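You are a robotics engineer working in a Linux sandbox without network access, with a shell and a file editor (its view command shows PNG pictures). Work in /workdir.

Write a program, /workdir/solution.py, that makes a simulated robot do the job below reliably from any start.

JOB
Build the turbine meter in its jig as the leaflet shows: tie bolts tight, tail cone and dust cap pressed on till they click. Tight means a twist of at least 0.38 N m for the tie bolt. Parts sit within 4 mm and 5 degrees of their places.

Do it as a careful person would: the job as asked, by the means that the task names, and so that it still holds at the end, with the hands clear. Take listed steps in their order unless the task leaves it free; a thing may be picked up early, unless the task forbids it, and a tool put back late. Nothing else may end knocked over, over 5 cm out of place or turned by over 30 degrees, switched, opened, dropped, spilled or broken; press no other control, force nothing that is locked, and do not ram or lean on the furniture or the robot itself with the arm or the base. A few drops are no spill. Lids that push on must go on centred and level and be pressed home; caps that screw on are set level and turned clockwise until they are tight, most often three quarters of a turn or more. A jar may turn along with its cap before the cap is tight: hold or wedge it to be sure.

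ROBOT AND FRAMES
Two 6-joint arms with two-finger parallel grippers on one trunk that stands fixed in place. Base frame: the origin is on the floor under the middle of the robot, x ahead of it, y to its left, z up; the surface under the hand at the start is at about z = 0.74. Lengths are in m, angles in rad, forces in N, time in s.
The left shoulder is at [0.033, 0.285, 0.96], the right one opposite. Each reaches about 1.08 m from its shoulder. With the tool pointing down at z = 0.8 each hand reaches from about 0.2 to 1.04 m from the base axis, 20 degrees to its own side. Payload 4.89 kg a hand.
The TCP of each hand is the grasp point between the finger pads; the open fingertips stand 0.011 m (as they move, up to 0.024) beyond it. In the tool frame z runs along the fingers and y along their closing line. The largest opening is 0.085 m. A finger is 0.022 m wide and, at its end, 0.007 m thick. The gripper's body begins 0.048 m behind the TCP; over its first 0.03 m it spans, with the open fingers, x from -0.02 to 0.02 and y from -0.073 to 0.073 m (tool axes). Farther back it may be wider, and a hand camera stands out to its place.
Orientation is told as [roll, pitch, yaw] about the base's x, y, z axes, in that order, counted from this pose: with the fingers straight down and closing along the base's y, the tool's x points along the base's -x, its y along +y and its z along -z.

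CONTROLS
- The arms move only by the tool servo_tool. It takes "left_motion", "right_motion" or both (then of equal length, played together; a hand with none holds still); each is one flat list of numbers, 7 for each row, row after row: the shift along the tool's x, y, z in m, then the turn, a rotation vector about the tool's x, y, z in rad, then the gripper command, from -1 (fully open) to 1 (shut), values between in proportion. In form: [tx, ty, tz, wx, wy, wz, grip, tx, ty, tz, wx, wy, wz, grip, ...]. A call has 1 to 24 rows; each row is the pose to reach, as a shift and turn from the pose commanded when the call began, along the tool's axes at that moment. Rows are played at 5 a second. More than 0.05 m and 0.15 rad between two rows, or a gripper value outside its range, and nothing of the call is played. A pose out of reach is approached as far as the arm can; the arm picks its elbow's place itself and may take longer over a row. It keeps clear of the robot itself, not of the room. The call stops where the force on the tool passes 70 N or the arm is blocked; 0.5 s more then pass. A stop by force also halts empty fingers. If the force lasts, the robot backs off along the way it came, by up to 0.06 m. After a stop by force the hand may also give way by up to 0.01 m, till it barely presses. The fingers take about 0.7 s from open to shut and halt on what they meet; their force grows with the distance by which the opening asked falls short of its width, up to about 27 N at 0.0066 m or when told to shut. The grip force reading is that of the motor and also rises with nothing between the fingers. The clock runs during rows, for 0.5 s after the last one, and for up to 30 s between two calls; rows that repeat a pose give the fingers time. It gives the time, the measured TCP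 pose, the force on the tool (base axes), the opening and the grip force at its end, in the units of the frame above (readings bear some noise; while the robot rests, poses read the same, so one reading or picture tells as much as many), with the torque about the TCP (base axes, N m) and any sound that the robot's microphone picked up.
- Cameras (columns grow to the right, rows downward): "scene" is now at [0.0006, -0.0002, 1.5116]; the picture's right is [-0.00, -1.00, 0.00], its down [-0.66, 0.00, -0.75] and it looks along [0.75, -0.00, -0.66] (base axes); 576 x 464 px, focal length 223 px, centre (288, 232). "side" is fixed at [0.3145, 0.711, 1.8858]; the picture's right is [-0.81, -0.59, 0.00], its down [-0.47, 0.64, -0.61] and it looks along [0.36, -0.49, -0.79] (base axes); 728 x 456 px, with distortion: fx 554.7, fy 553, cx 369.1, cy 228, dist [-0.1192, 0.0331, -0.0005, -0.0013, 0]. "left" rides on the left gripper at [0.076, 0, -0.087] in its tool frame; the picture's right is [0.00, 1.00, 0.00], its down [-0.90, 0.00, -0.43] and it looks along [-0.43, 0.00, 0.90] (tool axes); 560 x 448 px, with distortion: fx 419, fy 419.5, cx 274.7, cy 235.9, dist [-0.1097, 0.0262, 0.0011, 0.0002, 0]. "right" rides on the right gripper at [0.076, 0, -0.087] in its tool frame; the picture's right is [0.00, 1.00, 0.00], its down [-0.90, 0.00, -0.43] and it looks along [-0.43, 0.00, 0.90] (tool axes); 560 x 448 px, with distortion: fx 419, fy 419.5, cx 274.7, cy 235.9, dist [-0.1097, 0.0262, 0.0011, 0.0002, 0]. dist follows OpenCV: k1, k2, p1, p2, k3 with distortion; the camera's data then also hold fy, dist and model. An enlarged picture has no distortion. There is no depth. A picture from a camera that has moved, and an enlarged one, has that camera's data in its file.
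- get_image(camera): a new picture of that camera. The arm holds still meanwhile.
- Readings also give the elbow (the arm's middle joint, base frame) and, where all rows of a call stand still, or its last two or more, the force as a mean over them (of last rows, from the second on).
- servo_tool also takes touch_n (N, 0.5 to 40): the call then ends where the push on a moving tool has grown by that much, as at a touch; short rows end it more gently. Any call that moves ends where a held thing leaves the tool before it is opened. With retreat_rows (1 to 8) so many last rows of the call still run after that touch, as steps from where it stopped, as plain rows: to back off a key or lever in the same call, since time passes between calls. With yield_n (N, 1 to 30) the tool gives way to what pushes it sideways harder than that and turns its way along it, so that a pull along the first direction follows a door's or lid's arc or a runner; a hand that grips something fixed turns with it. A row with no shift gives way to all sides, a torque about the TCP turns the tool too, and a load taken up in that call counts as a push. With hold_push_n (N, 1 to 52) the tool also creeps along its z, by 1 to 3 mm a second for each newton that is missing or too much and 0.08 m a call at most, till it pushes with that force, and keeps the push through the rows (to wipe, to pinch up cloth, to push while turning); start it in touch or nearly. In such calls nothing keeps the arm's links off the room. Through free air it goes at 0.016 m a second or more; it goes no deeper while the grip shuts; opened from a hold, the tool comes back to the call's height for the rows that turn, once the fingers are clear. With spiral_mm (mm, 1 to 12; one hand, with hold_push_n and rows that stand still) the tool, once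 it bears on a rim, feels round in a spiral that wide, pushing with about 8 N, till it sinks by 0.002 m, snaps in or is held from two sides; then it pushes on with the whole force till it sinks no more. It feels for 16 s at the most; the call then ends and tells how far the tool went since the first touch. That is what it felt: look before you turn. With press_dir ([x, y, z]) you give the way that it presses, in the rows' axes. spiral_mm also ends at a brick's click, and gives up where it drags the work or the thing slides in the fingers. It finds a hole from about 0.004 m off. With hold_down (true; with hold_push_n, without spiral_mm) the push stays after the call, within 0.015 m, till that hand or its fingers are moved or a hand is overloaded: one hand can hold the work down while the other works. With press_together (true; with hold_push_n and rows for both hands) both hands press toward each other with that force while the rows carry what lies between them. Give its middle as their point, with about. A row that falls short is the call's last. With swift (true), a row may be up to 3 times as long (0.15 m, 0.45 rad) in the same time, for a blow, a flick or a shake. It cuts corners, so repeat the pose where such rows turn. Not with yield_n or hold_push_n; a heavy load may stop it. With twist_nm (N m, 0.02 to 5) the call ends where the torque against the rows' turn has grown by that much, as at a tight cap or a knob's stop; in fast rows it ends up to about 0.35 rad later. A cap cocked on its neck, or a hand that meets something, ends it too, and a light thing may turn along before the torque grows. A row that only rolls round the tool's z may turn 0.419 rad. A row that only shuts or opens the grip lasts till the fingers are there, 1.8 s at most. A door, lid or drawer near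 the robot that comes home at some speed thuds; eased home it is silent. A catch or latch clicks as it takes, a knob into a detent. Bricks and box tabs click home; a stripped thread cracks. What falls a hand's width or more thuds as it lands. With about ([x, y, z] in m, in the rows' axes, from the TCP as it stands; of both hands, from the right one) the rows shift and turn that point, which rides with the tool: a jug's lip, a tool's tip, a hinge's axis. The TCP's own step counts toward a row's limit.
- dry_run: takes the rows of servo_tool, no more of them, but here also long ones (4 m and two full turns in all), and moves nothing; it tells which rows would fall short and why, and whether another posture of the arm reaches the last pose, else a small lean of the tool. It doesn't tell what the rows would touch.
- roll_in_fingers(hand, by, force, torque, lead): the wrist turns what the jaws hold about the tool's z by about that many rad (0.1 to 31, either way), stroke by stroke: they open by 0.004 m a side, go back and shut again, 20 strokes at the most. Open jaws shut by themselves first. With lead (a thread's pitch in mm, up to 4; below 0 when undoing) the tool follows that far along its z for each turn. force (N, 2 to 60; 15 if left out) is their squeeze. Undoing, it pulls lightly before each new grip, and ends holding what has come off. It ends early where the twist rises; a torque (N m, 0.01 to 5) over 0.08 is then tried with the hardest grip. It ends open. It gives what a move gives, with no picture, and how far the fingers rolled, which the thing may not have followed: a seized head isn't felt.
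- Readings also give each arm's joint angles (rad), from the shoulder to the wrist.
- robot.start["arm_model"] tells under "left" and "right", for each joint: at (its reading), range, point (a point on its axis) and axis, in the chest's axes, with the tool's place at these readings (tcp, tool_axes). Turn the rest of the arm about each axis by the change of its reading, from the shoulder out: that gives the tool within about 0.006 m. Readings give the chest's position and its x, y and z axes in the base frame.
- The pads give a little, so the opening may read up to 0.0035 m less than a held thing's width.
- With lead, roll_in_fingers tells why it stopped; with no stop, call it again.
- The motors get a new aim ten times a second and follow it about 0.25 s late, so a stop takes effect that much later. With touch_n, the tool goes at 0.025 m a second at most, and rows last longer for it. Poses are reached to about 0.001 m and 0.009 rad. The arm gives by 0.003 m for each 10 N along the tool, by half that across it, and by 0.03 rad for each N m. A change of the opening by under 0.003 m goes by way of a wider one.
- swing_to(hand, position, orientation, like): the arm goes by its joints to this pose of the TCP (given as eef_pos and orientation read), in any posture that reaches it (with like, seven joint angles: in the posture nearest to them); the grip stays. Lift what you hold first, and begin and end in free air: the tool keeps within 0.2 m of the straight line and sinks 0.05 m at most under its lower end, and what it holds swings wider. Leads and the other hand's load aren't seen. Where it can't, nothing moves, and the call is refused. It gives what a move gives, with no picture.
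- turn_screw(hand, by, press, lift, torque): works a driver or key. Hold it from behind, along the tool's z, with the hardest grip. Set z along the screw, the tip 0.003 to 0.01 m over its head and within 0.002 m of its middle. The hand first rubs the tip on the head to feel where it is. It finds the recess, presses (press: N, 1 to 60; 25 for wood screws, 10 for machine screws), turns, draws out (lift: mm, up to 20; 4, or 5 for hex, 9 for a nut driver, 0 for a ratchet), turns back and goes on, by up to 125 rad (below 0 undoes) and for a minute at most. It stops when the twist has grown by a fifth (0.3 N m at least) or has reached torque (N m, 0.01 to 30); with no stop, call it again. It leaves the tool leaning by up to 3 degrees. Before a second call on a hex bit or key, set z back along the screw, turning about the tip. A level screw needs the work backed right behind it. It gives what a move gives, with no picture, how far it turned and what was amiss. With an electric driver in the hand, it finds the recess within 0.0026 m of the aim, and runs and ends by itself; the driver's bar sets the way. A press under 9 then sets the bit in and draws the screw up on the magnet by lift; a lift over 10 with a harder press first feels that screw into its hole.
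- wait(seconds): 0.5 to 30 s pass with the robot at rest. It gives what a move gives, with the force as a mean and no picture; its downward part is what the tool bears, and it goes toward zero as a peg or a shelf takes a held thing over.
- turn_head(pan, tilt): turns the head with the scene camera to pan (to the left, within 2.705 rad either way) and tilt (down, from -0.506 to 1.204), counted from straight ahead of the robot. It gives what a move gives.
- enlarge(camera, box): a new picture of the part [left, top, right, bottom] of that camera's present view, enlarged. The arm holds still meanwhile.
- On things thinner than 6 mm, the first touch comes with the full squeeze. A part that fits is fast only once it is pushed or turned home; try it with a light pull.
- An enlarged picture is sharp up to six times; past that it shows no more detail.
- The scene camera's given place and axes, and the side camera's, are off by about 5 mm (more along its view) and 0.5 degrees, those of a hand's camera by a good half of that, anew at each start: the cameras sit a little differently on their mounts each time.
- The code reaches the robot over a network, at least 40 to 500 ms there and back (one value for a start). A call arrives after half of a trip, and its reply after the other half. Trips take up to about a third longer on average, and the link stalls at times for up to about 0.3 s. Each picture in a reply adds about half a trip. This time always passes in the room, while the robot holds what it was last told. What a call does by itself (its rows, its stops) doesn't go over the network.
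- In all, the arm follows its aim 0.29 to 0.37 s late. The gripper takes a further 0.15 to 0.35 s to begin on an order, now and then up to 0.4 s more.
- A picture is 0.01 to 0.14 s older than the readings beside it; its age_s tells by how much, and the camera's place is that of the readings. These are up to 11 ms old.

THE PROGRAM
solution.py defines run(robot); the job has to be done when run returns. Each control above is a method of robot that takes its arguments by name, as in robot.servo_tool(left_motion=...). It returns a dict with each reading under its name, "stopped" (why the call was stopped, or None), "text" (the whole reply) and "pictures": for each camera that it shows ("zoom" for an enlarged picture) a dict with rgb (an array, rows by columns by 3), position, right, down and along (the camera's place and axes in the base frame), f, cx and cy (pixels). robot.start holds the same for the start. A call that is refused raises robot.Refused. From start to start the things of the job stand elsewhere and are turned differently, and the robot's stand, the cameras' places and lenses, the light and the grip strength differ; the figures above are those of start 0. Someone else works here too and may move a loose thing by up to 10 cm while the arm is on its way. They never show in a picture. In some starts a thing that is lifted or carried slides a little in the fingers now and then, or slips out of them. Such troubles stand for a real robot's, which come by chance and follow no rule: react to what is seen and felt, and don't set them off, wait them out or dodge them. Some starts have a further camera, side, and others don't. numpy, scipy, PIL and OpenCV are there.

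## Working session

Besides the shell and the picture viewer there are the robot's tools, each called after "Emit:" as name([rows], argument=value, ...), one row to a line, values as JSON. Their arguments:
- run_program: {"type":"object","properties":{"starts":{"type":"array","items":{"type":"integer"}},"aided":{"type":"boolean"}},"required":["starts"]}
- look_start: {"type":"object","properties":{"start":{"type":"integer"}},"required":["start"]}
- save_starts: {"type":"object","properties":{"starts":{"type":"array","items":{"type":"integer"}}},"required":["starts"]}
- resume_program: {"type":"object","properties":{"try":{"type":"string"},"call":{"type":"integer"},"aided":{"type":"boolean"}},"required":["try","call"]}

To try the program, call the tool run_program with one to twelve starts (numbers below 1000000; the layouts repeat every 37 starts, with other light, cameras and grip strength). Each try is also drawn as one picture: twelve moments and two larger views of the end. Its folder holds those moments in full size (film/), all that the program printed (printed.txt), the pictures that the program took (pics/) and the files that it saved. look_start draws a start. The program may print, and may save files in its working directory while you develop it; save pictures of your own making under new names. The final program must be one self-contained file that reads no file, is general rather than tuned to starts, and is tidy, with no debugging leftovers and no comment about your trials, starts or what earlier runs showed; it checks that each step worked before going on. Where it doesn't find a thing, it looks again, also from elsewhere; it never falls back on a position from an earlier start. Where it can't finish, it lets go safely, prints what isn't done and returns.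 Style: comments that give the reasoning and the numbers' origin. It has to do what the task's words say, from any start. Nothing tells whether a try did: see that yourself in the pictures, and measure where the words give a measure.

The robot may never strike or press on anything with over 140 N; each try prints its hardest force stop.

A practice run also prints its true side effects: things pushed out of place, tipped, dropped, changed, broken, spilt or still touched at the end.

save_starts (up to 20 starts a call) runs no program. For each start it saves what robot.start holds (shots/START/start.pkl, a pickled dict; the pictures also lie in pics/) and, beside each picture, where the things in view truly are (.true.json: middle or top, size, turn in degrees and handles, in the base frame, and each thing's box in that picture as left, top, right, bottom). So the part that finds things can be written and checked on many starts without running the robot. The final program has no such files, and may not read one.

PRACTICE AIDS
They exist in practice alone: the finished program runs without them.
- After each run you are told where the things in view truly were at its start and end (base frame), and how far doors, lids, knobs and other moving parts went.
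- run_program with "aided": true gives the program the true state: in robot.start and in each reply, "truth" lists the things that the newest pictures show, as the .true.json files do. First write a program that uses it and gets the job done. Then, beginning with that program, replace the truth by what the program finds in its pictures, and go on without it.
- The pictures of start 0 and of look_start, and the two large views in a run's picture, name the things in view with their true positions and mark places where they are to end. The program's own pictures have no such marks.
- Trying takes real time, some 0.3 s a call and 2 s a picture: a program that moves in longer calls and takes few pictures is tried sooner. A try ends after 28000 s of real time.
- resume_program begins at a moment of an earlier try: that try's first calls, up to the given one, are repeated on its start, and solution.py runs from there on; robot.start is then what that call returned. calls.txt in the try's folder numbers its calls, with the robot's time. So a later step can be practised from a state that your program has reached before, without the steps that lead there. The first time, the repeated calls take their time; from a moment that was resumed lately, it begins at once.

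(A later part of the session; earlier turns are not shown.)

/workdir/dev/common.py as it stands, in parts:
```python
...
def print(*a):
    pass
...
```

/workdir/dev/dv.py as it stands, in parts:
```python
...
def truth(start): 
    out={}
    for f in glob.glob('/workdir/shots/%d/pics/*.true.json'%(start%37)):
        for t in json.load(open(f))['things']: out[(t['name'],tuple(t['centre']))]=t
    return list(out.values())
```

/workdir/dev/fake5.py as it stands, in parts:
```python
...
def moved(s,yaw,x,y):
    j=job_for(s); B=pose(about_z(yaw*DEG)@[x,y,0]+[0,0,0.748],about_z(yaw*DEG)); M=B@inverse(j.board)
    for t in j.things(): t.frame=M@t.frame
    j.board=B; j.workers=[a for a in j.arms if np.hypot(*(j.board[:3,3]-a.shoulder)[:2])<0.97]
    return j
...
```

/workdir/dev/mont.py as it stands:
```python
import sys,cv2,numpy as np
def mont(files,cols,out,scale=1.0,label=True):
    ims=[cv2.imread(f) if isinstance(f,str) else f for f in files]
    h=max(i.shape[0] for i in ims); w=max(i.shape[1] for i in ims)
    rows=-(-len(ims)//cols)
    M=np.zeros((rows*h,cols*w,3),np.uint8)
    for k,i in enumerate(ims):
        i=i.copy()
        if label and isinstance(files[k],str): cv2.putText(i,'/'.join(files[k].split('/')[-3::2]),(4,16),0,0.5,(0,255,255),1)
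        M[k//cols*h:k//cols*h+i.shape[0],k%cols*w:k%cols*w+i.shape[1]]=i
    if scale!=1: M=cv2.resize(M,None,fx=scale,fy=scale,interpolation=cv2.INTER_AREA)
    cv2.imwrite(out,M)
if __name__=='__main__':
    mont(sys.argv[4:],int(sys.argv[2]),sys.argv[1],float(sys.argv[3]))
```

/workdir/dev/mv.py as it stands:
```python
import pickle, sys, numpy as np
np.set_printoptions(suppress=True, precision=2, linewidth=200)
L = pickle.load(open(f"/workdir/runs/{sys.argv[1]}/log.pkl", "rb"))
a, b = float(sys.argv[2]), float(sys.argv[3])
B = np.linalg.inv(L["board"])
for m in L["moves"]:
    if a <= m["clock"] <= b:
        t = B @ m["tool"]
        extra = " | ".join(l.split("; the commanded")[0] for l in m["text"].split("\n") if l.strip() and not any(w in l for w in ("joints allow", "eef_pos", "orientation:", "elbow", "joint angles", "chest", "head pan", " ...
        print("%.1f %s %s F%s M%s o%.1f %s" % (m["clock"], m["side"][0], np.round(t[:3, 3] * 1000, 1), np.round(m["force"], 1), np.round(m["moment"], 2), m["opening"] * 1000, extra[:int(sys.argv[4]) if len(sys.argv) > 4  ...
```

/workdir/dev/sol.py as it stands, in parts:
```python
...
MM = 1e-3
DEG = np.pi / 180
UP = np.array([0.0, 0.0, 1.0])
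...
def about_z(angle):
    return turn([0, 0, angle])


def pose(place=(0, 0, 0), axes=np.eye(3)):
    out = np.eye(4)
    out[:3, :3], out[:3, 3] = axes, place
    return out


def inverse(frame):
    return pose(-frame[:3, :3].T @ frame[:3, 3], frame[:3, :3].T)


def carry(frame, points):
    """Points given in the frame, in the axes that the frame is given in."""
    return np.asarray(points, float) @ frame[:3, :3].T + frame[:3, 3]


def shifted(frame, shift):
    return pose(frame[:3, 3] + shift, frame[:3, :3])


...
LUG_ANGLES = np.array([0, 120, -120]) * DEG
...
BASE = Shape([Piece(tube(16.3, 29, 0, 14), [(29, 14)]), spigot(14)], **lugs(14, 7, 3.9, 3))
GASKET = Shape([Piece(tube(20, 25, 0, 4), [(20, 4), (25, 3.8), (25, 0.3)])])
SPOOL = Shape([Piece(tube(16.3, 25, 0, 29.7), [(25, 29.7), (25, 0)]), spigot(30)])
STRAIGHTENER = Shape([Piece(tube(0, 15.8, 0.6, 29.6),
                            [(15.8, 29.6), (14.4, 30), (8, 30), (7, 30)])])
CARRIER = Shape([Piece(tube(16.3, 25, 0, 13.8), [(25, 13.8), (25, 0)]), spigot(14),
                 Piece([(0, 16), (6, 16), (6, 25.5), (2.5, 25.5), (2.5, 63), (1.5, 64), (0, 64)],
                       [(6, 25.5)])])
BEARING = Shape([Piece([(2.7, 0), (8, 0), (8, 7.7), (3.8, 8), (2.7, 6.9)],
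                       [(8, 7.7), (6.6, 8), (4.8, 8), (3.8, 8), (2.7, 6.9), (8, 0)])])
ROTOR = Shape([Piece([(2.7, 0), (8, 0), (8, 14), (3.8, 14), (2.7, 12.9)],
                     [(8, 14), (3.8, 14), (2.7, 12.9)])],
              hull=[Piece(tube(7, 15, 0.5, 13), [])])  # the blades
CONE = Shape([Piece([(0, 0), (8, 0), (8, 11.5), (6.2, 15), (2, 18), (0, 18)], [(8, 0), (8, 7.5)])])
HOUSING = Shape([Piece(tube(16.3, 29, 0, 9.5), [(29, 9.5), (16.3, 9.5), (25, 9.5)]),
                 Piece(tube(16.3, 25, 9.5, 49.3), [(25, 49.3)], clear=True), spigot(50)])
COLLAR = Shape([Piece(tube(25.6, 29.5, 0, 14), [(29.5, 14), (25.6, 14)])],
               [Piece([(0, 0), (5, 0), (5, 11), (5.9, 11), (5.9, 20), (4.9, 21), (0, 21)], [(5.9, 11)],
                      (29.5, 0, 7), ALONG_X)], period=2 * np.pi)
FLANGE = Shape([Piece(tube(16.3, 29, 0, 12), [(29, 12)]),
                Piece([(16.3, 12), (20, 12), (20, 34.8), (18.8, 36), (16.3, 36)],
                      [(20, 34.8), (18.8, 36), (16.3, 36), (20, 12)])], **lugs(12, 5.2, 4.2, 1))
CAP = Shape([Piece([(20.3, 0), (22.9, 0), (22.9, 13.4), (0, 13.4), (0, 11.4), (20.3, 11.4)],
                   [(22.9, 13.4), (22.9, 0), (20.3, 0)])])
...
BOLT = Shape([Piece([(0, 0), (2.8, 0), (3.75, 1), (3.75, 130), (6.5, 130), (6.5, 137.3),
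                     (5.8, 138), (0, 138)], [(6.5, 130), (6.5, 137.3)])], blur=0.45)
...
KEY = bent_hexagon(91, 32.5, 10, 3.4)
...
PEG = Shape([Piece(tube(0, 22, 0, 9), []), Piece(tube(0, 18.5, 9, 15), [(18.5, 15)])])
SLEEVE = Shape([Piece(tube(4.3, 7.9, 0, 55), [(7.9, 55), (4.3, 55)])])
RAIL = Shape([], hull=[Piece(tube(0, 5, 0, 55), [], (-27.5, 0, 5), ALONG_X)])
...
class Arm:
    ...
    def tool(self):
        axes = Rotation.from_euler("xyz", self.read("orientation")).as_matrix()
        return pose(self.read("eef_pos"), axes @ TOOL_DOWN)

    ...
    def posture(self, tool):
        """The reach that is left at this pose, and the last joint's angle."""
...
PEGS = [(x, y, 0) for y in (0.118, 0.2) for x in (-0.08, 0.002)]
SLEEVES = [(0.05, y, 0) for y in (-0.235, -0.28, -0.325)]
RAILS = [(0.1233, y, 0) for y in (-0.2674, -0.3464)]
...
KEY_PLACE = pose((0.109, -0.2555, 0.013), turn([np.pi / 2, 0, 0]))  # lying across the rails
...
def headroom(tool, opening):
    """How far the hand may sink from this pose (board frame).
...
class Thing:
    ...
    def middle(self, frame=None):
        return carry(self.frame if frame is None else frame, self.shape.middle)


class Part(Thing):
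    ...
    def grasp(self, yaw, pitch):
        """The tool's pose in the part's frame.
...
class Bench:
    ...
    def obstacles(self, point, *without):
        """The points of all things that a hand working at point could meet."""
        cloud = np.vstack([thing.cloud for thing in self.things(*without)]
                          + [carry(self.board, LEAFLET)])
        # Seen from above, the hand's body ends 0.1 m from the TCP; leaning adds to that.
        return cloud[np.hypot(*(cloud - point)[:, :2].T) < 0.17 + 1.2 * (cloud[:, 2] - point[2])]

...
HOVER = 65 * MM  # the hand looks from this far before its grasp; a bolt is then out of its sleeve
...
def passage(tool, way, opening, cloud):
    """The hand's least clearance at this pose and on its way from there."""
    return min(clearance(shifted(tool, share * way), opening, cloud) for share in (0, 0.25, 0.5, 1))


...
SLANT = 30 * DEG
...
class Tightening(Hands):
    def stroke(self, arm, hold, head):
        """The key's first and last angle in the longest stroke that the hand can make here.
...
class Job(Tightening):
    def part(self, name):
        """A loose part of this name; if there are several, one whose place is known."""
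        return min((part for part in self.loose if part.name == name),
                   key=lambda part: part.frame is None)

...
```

Emit:
save_starts(starts=[12,13,14,15,16,17,18,19,20,21,22,23])

```text
shots/12: start.pkl, pics/000_scene.true.json, pics/000_right.true.json, pics/000_left.true.json, pics/000_side.true.json
shots/13: start.pkl, pics/000_scene.true.json, pics/000_right.true.json, pics/000_left.true.json, pics/000_side.true.json
shots/14: start.pkl, pics/000_scene.true.json, pics/000_right.true.json, pics/000_left.true.json, pics/000_side.true.json
shots/15: start.pkl, pics/000_scene.true.json, pics/000_right.true.json, pics/000_left.true.json, pics/000_side.true.json
shots/16: start.pkl, pics/000_scene.true.json, pics/000_right.true.json, pics/000_left.true.json, pics/000_side.true.json
shots/17: start.pkl, pics/000_scene.true.json, pics/000_right.true.json, pics/000_left.true.json, pics/000_side.true.json
shots/18: start.pkl, pics/000_scene.true.json, pics/000_right.true.json, pics/000_left.true.json, pics/000_side.true.json
shots/19: start.pkl, pics/000_scene.true.json, pics/000_right.true.json, pics/000_left.true.json, pics/000_side.true.json
shots/20: start.pkl, pics/000_scene.true.json, pics/000_right.true.json, pics/000_left.true.json, pics/000_side.true.json
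shots/21: start.pkl, pics/000_scene.true.json, pics/000_right.true.json, pics/000_left.true.json, pics/000_side.true.json
shots/22: start.pkl, pics/000_scene.true.json, pics/000_right.true.json, pics/000_left.true.json, pics/000_side.true.json
shots/23: start.pkl, pics/000_scene.true.json, pics/000_right.true.json, pics/000_left.true.json, pics/000_side.true.json
```

```bash
cd /workdir/dev; export OMP_NUM_THREADS=1 OPENBLAS_NUM_THREADS=1; cat > lay.py <<'EOF'
from dv import *
NAMES={'outlet flange':FLANGE,'inlet spool':SPOOL,'dust cap':CAP,'rotor':ROTOR,'clear housing':HOUSING,'shaft carrier':CARRIER,'pick-up collar':COLLAR,'flow straightener':STRAIGHTENER,'ball bearing':BEARING,'tail cone':CONE}
def board_of(s):
    if s==3: return pose((0.594,-0.516,0.748),about_z(-45*DEG))
    g=[t['centre'] for t in truth(s) if 'gasket' in t['name']]
    return pose((max(c[0] for c in g)-0.002,min(c[1] for c in g)-0.118,0.748))
if __name__=='__main__':
    from collections import defaultdict
    D=defaultdict(list); gaps=[]; fx=[]
    fixed=np.vstack([carry(pose(p),s.cloud) for s,P in ((PEG,PEGS),(SLEEVE,SLEEVES),(RAIL,RAILS)) for p in P]+[carry(KEY_PLACE,KEY.cloud),BASE.cloud]+[carry(pose(p),GASKET.cloud) for p in PEGS])
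    for s in range(24):
        B=board_of(s); T=[t for t in truth(s) if t['name'] in NAMES]
        print(s,B[:2,3],len(T),[(t['name'],t['tilt']) for t in T if t['tilt']>25],end=' ')
        C=[carry(inverse(B),t['centre']) for t in T]
        for t,c in zip(T,C):
            D[t['name']].append(c); r=NAMES[t['name']].radius
            fx.append((round((np.hypot(*(fixed-c)[:,:2].T).min()-r)*1000),t['name'][-7:],s))
            gaps.append((round(min(np.hypot(*(c-d)[:2])-r-NAMES[u['name']].radius for u,d in zip(T,C) if u is not t)*1000),t['name'][-7:],s))
        print()
    for k,v in D.items(): print(k,len(v),np.min(v,0)[:2]*1000,np.max(v,0)[:2]*1000)
    print(sorted(fx)[:25]); print(sorted(gaps)[:20])
    print({t['name'] for s in range(24) for t in truth(s)})
EOF
python3 lay.py
```

```text
0 [ 0.79 -0.04] 10 [('ball bearing', 41)] 
1 [0.83 0.01] 10 [] 
2 [ 0.83 -0.1 ] 10 [] 
3 [ 0.59 -0.52] 10 [] 
4 [0.83 0.01] 10 [] 
5 [0.83 0.01] 10 [] 
6 [ 0.79 -0.04] 10 [] 
7 [ 0.79 -0.04] 10 [] 
8 [0.83 0.01] 10 [] 
9 [0.83 0.01] 10 [] 
10 [ 0.79 -0.1 ] 10 [] 
11 [ 0.79 -0.14] 10 [] 
12 [0.79 0.01] 10 [] 
13 [ 0.79 -0.1 ] 10 [] 
14 [0.83 0.01] 10 [] 
15 [ 0.89 -0.1 ] 10 [] 
16 [ 0.79 -0.04] 10 [] 
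17 [ 0.83 -0.14] 10 [] 
18 [ 0.79 -0.04] 10 [] 
19 [ 0.79 -0.04] 10 [('ball bearing', 90)] 
20 [ 0.83 -0.14] 10 [] 
21 [0.83 0.01] 10 [] 
22 [ 0.79 -0.14] 10 [('tail cone', 90)] 
23 [ 0.79 -0.04] 10 [('ball bearing', 90)] 
inlet spool 24 [-153.   65.] [ 87. 452.]
flow straightener 24 [-150. -183.] [161. 350.]
shaft carrier 24 [-152.   32.] [190. 449.]
ball bearing 48 [-164. -343.] [178. 275.]
rotor 24 [-163. -422.] [161. 135.]
clear housing 24 [-147.   -440.53] [122. -64.]
pick-up collar 24 [-119.5 -438. ] [120. -26.]
outlet flange 24 [-55. 147.] [193. 444.]
tail cone 24 [-161. -405.] [165. 197.]
[(2, 'bearing', 17), (9, 'bearing', 7), (17, 'il cone', 21), (19, 'carrier', 15), (19, 'carrier', 17), (19, 'housing', 20), (22, 'bearing', 22), (22, 'ghtener', 7), (23, 'carrier', 7), (25, 'bearing', 9), (26, 'carrier', 4), (27, 'il cone', 15), (27, 'rotor', 1), (28, 'il cone', 20), (28, 'rotor', 2), (28, 'rotor', 4), (28, 'rotor', 20), (29, ' collar', 1), (29, 'housing', 10), (30, 'bearing', 1), (30, 'bearing', 13), (30, 'bearing', 15), (31, 'bearing', 11), (31, 'bearing', 14), (31, 'ghtener', 1)]
[(27, 'il cone', 2), (27, 't spool', 2), (31, 'ghtener', 8), (31, 'il cone', 8), (32, 'bearing', 11), (32, 'carrier', 11), (33, 'bearing', 7), (33, 'ghtener', 7), (36, 'bearing', 12), (36, 'ghtener', 12), (37, 'bearing', 21), (37, 'ghtener', 21), (37, 'housing', 1), (37, 'il cone', 1), (38, 'bearing', 19), (38, 'carrier', 19), (39, 'bearing', 22), (39, 't spool', 22), (40, 'ghtener', 6), (40, 'ghtener', 13)]
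{'clear housing', 'pick-up collar', 'inlet spool', 'outlet flange', 'green gasket', 'tail cone', 'shaft carrier', 'tie bolt', 'ball bearing', 'rotor', 'flow straightener'}
```

```bash
cd /workdir/dev; export OMP_NUM_THREADS=1 OPENBLAS_NUM_THREADS=1; cat > /tmp/k15.py <<'EOF'
import sys; sys.path.insert(0,'/workdir/dev')
from fake5 import *
for X,Y in ((0.885,-0.095),(0.885,0.005),(0.885,-0.145)):
  j=moved(0,0,X,Y)
  for p in j.loose[:11]: p.frame=None
  key=j.part('hex key'); arm=j.arms[1]
  j.loose=[p for p in j.loose if p.shape is not BOLT]
  cloud=j.obstacles(key.middle(),key)
  print(X,Y)
  for pitch in (45,60,75,90):
    o=[]
    for roll in (0,10,15,20,30):
        best=None
        for flip in (0,180):
          for sign in (-1,1):
            for r in (roll,-roll):
              hold=key.grasp(np.pi/2+(flip+r)*DEG,sign*pitch*DEG); tool=key.frame@hold
              if tool[2,2]>-0.4: continue
              way=-tool[:3,2]*HOVER
              sp=min(arm.posture(tool)[0],arm.posture(shifted(tool,way))[0])
              c=(round(sp*1000),round(passage(tool,way,0.0128,cloud)*1000),round(headroom(inverse(j.board)@tool,0.0128)*1000))
              if best is None or c>best: best=c
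        o.append(str(best))
    print('  pitch',pitch,' '.join(o))
  hold=shifted(key.grasp(np.pi,SLANT),UP*4*MM)
  for a in j.arms:
    print(a.side,[round(np.subtract(*j.stroke(a,hold,j.board@pose(about_z(g)@[0.043,0,0.151])))/DEG) for g in LUG_ANGLES])
EOF
python3 /tmp/k15.py
```

```text
0.885 -0.095
  pitch 45 (-50, 6, 0) (-6, 4, -2) (15, 3, -3) (31, 2, -3) (58, 1, -6)
  pitch 60 (-35, 9, 4) (17, 5, 2) (36, 2, 1) (54, 0, 0) (86, 0, -2)
  pitch 75 (-25, 12, 5) (28, 4, 3) (49, 0, 2) (68, 0, 1) (102, 0, -1)
  pitch 90 (-23, 12, 6) (29, 4, 3) (50, 0, 2) (70, 0, 1) (104, 0, 0)
left [6, 66, 66]
right [126, 126, 126]
0.885 0.005
  pitch 45 (-28, 6, 0) (15, 4, -2) (31, 3, -3) (45, 2, -3) (70, 1, -6)
  pitch 60 (-22, 9, 4) (26, 5, 2) (45, 2, 1) (62, 0, 0) (92, 0, -2)
  pitch 75 (-22, 12, 5) (28, 4, 3) (49, 0, 2) (68, 0, 1) (101, 0, -1)
  pitch 90 (-32, 12, 6) (20, 4, 3) (41, 0, 2) (61, 0, 1) (94, 0, 0)
left [66, 126, 126]
right [66, 126, 126]
0.885 -0.145
  pitch 45 (-65, 6, 0) (-21, 4, -2) (0, 3, -3) (19, 2, -3) (47, 1, -6)
  pitch 60 (-46, 9, 4) (7, 5, 2) (28, 2, 1) (46, 0, 0) (78, 0, -2)
  pitch 75 (-31, 12, 5) (23, 4, 3) (44, 0, 2) (64, 0, 1) (98, 0, -1)
  pitch 90 (-23, 12, 6) (30, 4, 3) (51, 0, 2) (70, 0, 1) (105, 0, 0)
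left [6, 66, 6]
right [126, 126, 186]
```

```bash
cd /workdir; grep -h -A14 "STEP put the hex" runs/018_start20/notes.txt runs/018_start22/notes.txt runs/018_start18/notes.txt | grep "hold" | cut -c1-120; python3 dev/mv.py 018_start21 2755 2785 | cut -c1-200
```

```text
 2797 hold2 hex key #203
 2797 hold hex key 0.33 [0.10 1.03 -0.72] [-1.04 1.00 0.30] #202
 2802 hold2 hex key #205
 2802 hold hex key 0.22 [1.20 2.29 -1.26] [-1.20 1.59 1.63] #204
 2393 hold2 hex key #207
 2393 hold hex key 0.34 [0.75 -0.23 -2.25] [-0.15 0.86 0.64] #206
 2398 hold2 hex key #209
 2398 hold hex key 0.72 [0.33 -0.31 -1.55] [-0.37 -0.11 0.46] #208
 2473 hold2 hex key #191
 2473 hold hex key 0.37 [-0.45 -1.31 -2.39] [0.44 1.60 -1.56] #190
 2478 hold2 hex key #193
 2478 hold hex key 0.77 [0.52 0.33 -0.38] [-0.34 -0.08 0.11] #192
2756.6 r [  31.3 -281.5   82.5] F[-0.1 -0.4  1.1] M[ 0.04  0.03 -0.02] o20.8 
2758.2 r [  31.3 -281.2   82.5] F[0.4 1.5 0.3] M[0.04 0.01 0.02] o7.6 
2760.7 r [  31.1 -281.4  146.2] F[-0.6  0.1  0. ] M[0.01 0.   0.  ] o6.8 
2766.2 r [ 109.2 -338.1   51.6] F[-0.8 -0.1  0.2] M[ 0.03  0.   -0.04] o6.8 
2769.6 l [-382.9  396.9  403.9] F[ 0.   0.7 -0.1] M[0.04 0.01 0.  ] o85.2 
2773.2 r [ 109.  -340.6   55.3] F[-0.3 -0.7 -1. ] M[-0.01  0.03  0.02] o6.8 
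2777.0 r [ 109.1 -340.2   69.9] F[ 0.1  0.5 -0.3] M[-0.02  0.02 -0.01] o6.8 
2780.9 r [ 108.8 -340.2   85. ] F[ 0.2 -0.3  0.2] M[-0.01 -0.02 -0.02] o6.8 
```

```bash
cd /workdir; wc -l src/*.py; cat dev/build.sh; cat src/a_head.py src/b_shapes.py
```

```text
   122 src/a_head.py
   220 src/b_shapes.py
   258 src/c_vision.py
   225 src/d_hand.py
   121 src/e_board.py
   336 src/e_parts.py
   379 src/f_bench.py
   267 src/g_hands.py
   251 src/h_key.py
    91 src/i_job.py
  2270 total
#!/bin/bash
# build.sh [tail.py]: the clean program goes to dev/sol.py; solution.py gets it plus a development tail
cd /workdir; cat src/*.py > dev/sol.py; cat dev/sol.py $@ > solution.py
"""Builds the turbine meter in its jig, in the order of the leaflet.

The head camera finds the board, the hand cameras find the parts on it. Each
part is measured by fitting the edges of its model to an enlarged picture three
times: where it lies, how it sits in the fingers, and where it has come to rest
on the stack. The last fit checks the step and gives the aim of the next one.

Lengths are in m and angles in rad, except in the tables of shapes (mm). A pose
is a 4 x 4 matrix. A part's frame has its origin in the middle of its foot and z
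up along its axis.
"""
import collections
import functools
import itertools

import cv2
import numpy as np
from scipy.optimize import least_squares
from scipy.spatial.transform import Rotation

MM = 1e-3
DEG = np.pi / 180
UP = np.array([0.0, 0.0, 1.0])
TOOL_DOWN = np.diag([-1.0, 1.0, -1.0])  # the tool's axes at orientation [0, 0, 0]


class Stuck(Exception):
    """The job can't go on."""


class Trouble(Exception):
    """An attempt did not work; the text says what was seen or felt."""


class Awkward(Trouble):
    """The part is at hand, but can't go to its place as it lies or is held."""


# --------------------------------------------------------------------------
# Poses
# --------------------------------------------------------------------------

def turn(vector):
    return cv2.Rodrigues(np.asarray(vector, float))[0]


def turn_vector(matrix):
    return Rotation.from_matrix(matrix[:3, :3]).as_rotvec()


def about_z(angle):
    return turn([0, 0, angle])


def pose(place=(0, 0, 0), axes=np.eye(3)):
    out = np.eye(4)
    out[:3, :3], out[:3, 3] = axes, place
    return out


def inverse(frame):
    return pose(-frame[:3, :3].T @ frame[:3, 3], frame[:3, :3].T)


def carry(frame, points):
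    """Points given in the frame, in the axes that the frame is given in."""
    return np.asarray(points, float) @ frame[:3, :3].T + frame[:3, 3]


def shifted(frame, shift):
    return pose(frame[:3, 3] + shift, frame[:3, :3])


def spun(frame, angle):
    """The frame, turned about its own z."""
    return frame @ pose(axes=about_z(angle))


def unit(vectors):
    vectors = np.asarray(vectors, float)
    return vectors / (np.linalg.norm(vectors, axis=-1, keepdims=True) + 1e-12)


def swing(start, end):
    """The smallest rotation that takes one direction to another."""
    axis = np.cross(start, end)
    angle = np.arctan2(np.linalg.norm(axis), np.dot(start, end))
    return turn(angle * unit(axis + [1e-9, 0, 0]))


def angle_between(first, second):
    return np.linalg.norm(turn_vector(inverse(first) @ second))


def lean_of(frame):
    return np.arccos(np.clip(frame[2, 2], -1, 1))


def yaw_of(frame):
    """The turn about the vertical that is left once the lean is taken out."""
    level = swing(frame[:3, 2], UP) @ frame[:3, :3]
    return np.arctan2(level[1, 0], level[0, 0])


def turns(frame, period=None):
    """The poses in which a shape of this period looks the same; a choice of them if it is round."""
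    return [spun(frame, angle) for angle in np.arange(0, 2 * np.pi - 0.01, period or 15 * DEG)]


def wrap(angle, period=2 * np.pi):
    return (angle + period / 2) % period - period / 2


def apart(first, second):
    """The level distance between two poses."""
    return np.linalg.norm(first[:2, 3] - second[:2, 3])


def best_of(trials):
    """Of tuples that begin with a merit, the one with the highest."""
    return max(trials, key=lambda trial: trial[0])


# --------------------------------------------------------------------------
# Shapes. All sizes were measured in calibrated pictures from several sides.
# --------------------------------------------------------------------------

class Piece:
    """A solid of revolution.

    outline: the corners (r, z) of its section, anticlockwise, in mm.
    rings: the circles (r, z) that show as edges in a picture.
    """
    CELL = 0.2  # mm; the grid in which the section is looked up

    def __init__(self, outline, rings, place=(0, 0, 0), axes=np.eye(3), clear=False):
        self.frame = pose(np.array(place) * MM, axes)
        self.clear = clear
        corners = np.array(outline, float)
        self.size = corners.max(0) * MM
        # The section is shrunk by a cell, so that an edge doesn't hide itself.
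        cells = np.round(corners / self.CELL).astype(np.int32) + [0, 2]
        section = np.zeros(cells.max(0)[::-1] + 3, np.uint8)
        self.section = cv2.erode(cv2.fillPoly(section, [cells], 1), np.ones((3, 3)))
        self.rings = self.dotted(rings)
        # Any other corner shows only where one of its two faces is turned away.
        faces = unit((np.roll(corners, -1, 0) - corners)[:, ::-1] * [1, -1])
        self.folds = self.dotted([(*corner, *faces[k - 1], *faces[k])
                                  for k, corner in enumerate(outline)
                                  if corner not in rings and corner[0] > corners[:, 0].min()], 7)
        # Outward faces give the contour: (r, z, the normal's r and z) every 1.5 mm.
        skin = []
        for start, end in zip(corners, np.roll(corners, -1, 0)):
            run = end - start
            count = int(np.linalg.norm(run) / 1.5) if run[1] > 0 else 0
            skin += [(*(start + run * (k + 0.5) / count) * MM, *unit([run[1], -run[0]]))
                     for k in range(count)]
        self.skin = np.array(skin).reshape(-1, 4)
        # The surface as points 3 mm apart, to keep the hands clear of it.
        a, r, z = np.array([(angle, *spot) for start, end in zip(corners, np.roll(corners, -1, 0))
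                            for spot in np.linspace(start, end, 1 + int(np.hypot(*end - start) / 3), False)
                            for angle in np.linspace(0, 2 * np.pi, 1 + int(2 * spot[0]), False)]).T
        self.cloud = carry(self.frame, np.c_[r * np.cos(a), r * np.sin(a), z] * MM)

    @staticmethod
    def dotted(circles, columns=3):
        """Rows (angle, r, z, ...) for a point every 2 mm or so round each circle."""
        return np.array([(angle, r * MM, z * MM, *rest) for r, z, *rest in circles
                         for angle in np.linspace(0, 2 * np.pi, max(36, int(3 * r)), False)]
                        ).reshape(-1, columns)

    def edges(self, eye):
        """Points on the rings and on the contour as seen from eye, and their tangents."""
        eye = carry(inverse(self.frame), eye)
        a, r, z, out, up, next_out, next_up = self.folds.T
        level, rise = eye[0] * np.cos(a) + eye[1] * np.sin(a) - r, eye[2] - z
        folded = (out * level + up * rise) * (next_out * level + next_up * rise) < 0
        a, r, z = np.vstack([self.rings, self.folds[folded, :3]]).T
        points = [np.c_[r * np.cos(a), r * np.sin(a), z]]
        tangents = [np.c_[-np.sin(a), np.cos(a), 0 * a]]
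        r, z, out, up = self.skin.T
        # On the contour the normal is square to the line of sight.
        cosine = (r * out - (eye[2] - z) * up) / (out * np.hypot(*eye[:2]) + 1e-9)
        seen = abs(cosine) < 0.97
        r, z, out, up = self.skin[seen].T
        for sign in (-1, 1):
            a = np.arctan2(eye[1], eye[0]) + sign * np.arccos(cosine[seen])
            points.append(np.c_[r * np.cos(a), r * np.sin(a), z])
            tangents.append(np.c_[-up * np.cos(a), -up * np.sin(a), out])
        return carry(self.frame, np.vstack(points)), np.vstack(tangents) @ self.frame[:3, :3].T

    def holds(self, points):
        local = carry(inverse(self.frame), points) / (self.CELL * MM)
        rows, columns = self.section.shape
        row = np.clip(local[..., 2] + 2.5, 0, rows - 1).astype(int)
        column = np.minimum(np.hypot(local[..., 0], local[..., 1]) + 0.5, columns - 1)
        return self.section[row, column.astype(int)] > 0


class Shape:
    """A round core, and pieces and straight edges (mm) that stand out from it.

    hull: pieces that take up room but have no edges to go by.
    period: the turn after which the shape looks the same; None if it is round.
    blur: how far (mm) its edges may show from where they are modelled.
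    """
    # Steps along a line of sight: fine ones over a part's own size, then on past a bolt's height.
    SIGHT = np.cumsum(np.r_[np.linspace(0.7, 3, 36), [5] * 22]) * MM

    def __init__(self, core, extras=(), lines=(), period=None, hull=(), blur=0.25):
        self.core, self.extras, self.period = list(core), list(extras), period
        self.body, self.blur = self.core + list(hull), blur * MM
        self.cloud = np.vstack([piece.cloud for piece in self.body + self.extras])
        self.radius = max(piece.size[0] for piece in self.body)
        self.height = self.cloud[:, 2].max()
        self.middle = UP * self.height / 2
        self.span = np.hypot(*self.cloud[:, :2].T).max()
        self.extent = np.linalg.norm(self.cloud - self.middle, axis=1).max()
        self.lines = np.array([(start + (end - start) * (k + 0.5) / count, unit(end - start))
                               for start, end in np.reshape(lines, (-1, 2, 3)) * MM
                               for count in [1 + int(np.linalg.norm(end - start) / (2 * MM))]
                               for k in range(count)]).reshape(-1, 2, 3)

    def edges(self, eye, whole=True):
        """The edge points that an eye (in the shape's frame) sees, and their tangents.

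        whole: with all that stands out from the core, whose turn must then be known.
        """
        whole = whole or not self.core
        found = [piece.edges(eye) for piece in self.core + self.extras * whole]
        found += [(self.lines[:, 0], self.lines[:, 1])] * whole
        points, tangents = (np.vstack(each) for each in zip(*found))
        seen = ~self.hides(points, eye, whole, steps=36)
        return points[seen], tangents[seen]

    def hides(self, points, eye, whole=True, steps=None):
        sight = points[:, None] + unit(eye - points)[:, None] * self.SIGHT[:steps, None]
        hidden = np.zeros(len(points), bool)
        for piece in self.body + self.extras * whole:
            if not piece.clear:
                hidden |= piece.holds(sight).any(1)
        return hidden


def tube(inner, outer, low, high):
    return [(inner, low), (outer, low), (outer, high), (inner, high)]


def spigot(z):
    """The chamfered steel collar, 10 mm high, that centres the next part."""
    top = [(19, z + 8.8), (17.8, z + 10), (17, z + 10), (16.3, z + 9.3)]
    return Piece([(16.3, z), (19, z)] + top, top + [(19, z)])


def lugs(thickness, mouth, bore, depth):
    """The three bolt lugs of a flange, and their straight upper edges."""
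    pieces, lines = [], []
    for angle in LUG_ANGLES:
        axes = about_z(angle)
        hole = [(mouth, thickness), (bore, thickness - depth)]
        pieces.append(Piece([(bore, 0), (11, 0), (11, thickness)] + hole,
                            [(11, thickness)] + hole, axes @ [BOLT_CIRCLE / MM, 0, 0]))
        # Only the outer half of the rim is an edge.
        around, radius, _ = pieces[-1].rings.T
        pieces[-1].rings = pieces[-1].rings[(radius < 10 * MM) | (np.cos(around - angle) > 0)]
        lines += [[axes @ (x, y, thickness) for x in (28, 43)] for y in (-11, 11)]
    return dict(extras=pieces, lines=lines, period=2 * np.pi / 3)


def hexagon(corner):
    return np.array([about_z(angle) @ [corner, 0, 0] for angle in np.arange(7) * 60 * DEG])


def bent_hexagon(long, short, bend, corner):
    """The hex key, standing on its long arm, with the short one along x."""
    tilts = np.r_[0, 0, 30, 60, 90, 90] * DEG
    path = np.c_[bend - bend * np.cos(tilts), 0 * tilts, long - bend + bend * np.sin(tilts)]
    path[0, 2], path[-1, 0] = 0, short
    rings = [spot + hexagon(corner) @ turn([0, tilt, 0]).T for spot, tilt in zip(path, tilts)]
    lines = [(a[k], b[k]) for a, b in zip(rings, rings[1:]) for k in range(6)]
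    lines += [ring[k:k + 2] for ring in (rings[0], rings[-1]) for k in range(6)]
    rods = [Piece(tube(0, 0.87 * corner, 0, np.linalg.norm(b - a)), [], a, swing(UP, unit(b - a)))
            for a, b in zip(path, path[1:])]
    return Shape([], lines=lines, period=2 * np.pi, hull=rods, blur=0.45)


def hexagon_end(corner, length):
    """The key's tip. Its end face is dotted densely, since that alone fixes it lengthwise."""
    ring = hexagon(corner)
    dots = np.vstack([np.linspace(a, b, 7, False) for a, b in zip(ring, ring[1:])] + [ring[:1]])
    lines = [(spot, spot + length * UP) for spot in ring[:6]] + list(zip(dots, dots[1:]))
    return Shape([], lines=lines, period=2 * np.pi,
                 hull=[Piece(tube(0, 0.87 * corner, 0, length), [])])


BOLT_CIRCLE = 43 * MM
LUG_ANGLES = np.array([0, 120, -120]) * DEG
ALONG_X = turn([0, np.pi / 2, 0])

BASE = Shape([Piece(tube(16.3, 29, 0, 14), [(29, 14)]), spigot(14)], **lugs(14, 7, 3.9, 3))
GASKET = Shape([Piece(tube(20, 25, 0, 4), [(20, 4), (25, 3.8), (25, 0.3)])])
SPOOL = Shape([Piece(tube(16.3, 25, 0, 29.7), [(25, 29.7), (25, 0)]), spigot(30)])
STRAIGHTENER = Shape([Piece(tube(0, 15.8, 0.6, 29.6),
                            [(15.8, 29.6), (14.4, 30), (8, 30), (7, 30)])])
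CARRIER = Shape([Piece(tube(16.3, 25, 0, 13.8), [(25, 13.8), (25, 0)]), spigot(14),
                 Piece([(0, 16), (6, 16), (6, 25.5), (2.5, 25.5), (2.5, 63), (1.5, 64), (0, 64)],
                       [(6, 25.5)])])
BEARING = Shape([Piece([(2.7, 0), (8, 0), (8, 7.7), (3.8, 8), (2.7, 6.9)],
                       [(8, 7.7), (6.6, 8), (4.8, 8), (3.8, 8), (2.7, 6.9), (8, 0)])])
ROTOR = Shape([Piece([(2.7, 0), (8, 0), (8, 14), (3.8, 14), (2.7, 12.9)],
                     [(8, 14), (3.8, 14), (2.7, 12.9)])],
              hull=[Piece(tube(7, 15, 0.5, 13), [])])  # the blades
CONE = Shape([Piece([(0, 0), (8, 0), (8, 11.5), (6.2, 15), (2, 18), (0, 18)], [(8, 0), (8, 7.5)])])
HOUSING = Shape([Piece(tube(16.3, 29, 0, 9.5), [(29, 9.5), (16.3, 9.5), (25, 9.5)]),
                 Piece(tube(16.3, 25, 9.5, 49.3), [(25, 49.3)], clear=True), spigot(50)])
COLLAR = Shape([Piece(tube(25.6, 29.5, 0, 14), [(29.5, 14), (25.6, 14)])],
               [Piece([(0, 0), (5, 0), (5, 11), (5.9, 11), (5.9, 20), (4.9, 21), (0, 21)], [(5.9, 11)],
                      (29.5, 0, 7), ALONG_X)], period=2 * np.pi)
FLANGE = Shape([Piece(tube(16.3, 29, 0, 12), [(29, 12)]),
                Piece([(16.3, 12), (20, 12), (20, 34.8), (18.8, 36), (16.3, 36)],
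                      [(20, 34.8), (18.8, 36), (16.3, 36), (20, 12)])], **lugs(12, 5.2, 4.2, 1))
CAP = Shape([Piece([(20.3, 0), (22.9, 0), (22.9, 13.4), (0, 13.4), (0, 11.4), (20.3, 11.4)],
                   [(22.9, 13.4), (22.9, 0), (20.3, 0)])])
# An M8 thread looks 7.1 to 7.7 mm thick, depending on the angle of view.
BOLT = Shape([Piece([(0, 0), (2.8, 0), (3.75, 1), (3.75, 130), (6.5, 130), (6.5, 137.3),
                     (5.8, 138), (0, 138)], [(6.5, 130), (6.5, 137.3)])], blur=0.45)
BOLT_HEAD = Shape([Piece([(0, 0), (6.5, 0), (6.5, 7.3), (5.8, 8), (3.8, 8), (0, 6)],
                         [(6.5, 0), (3.8, 8)])])
KEY = bent_hexagon(91, 32.5, 10, 3.4)

# The rods, each with its lower end.
RODS = {BOLT: Shape([Piece([(0, 0), (2.8, 0), (3.75, 1), (3.75, 12), (0, 12)], [(3.4, 0.3)])],
                    blur=0.45),
        KEY: hexagon_end(3.4, 12)}
SNAPS = CONE, CAP
REVERSIBLE = GASKET, STRAIGHTENER, BEARING, ROTOR, COLLAR  # the same either way up

JIG_PINS = Shape([], hull=[Piece(tube(0, 3.2, 0, 12), [], about_z(angle) @ [43, y, 0])
                           for angle in LUG_ANGLES for y in (-14.5, 14.5)])
PEG = Shape([Piece(tube(0, 22, 0, 9), []), Piece(tube(0, 18.5, 9, 15), [(18.5, 15)])])
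SLEEVE = Shape([Piece(tube(4.3, 7.9, 0, 55), [(7.9, 55), (4.3, 55)])])
RAIL = Shape([], hull=[Piece(tube(0, 5, 0, 55), [], (-27.5, 0, 5), ALONG_X)])
```

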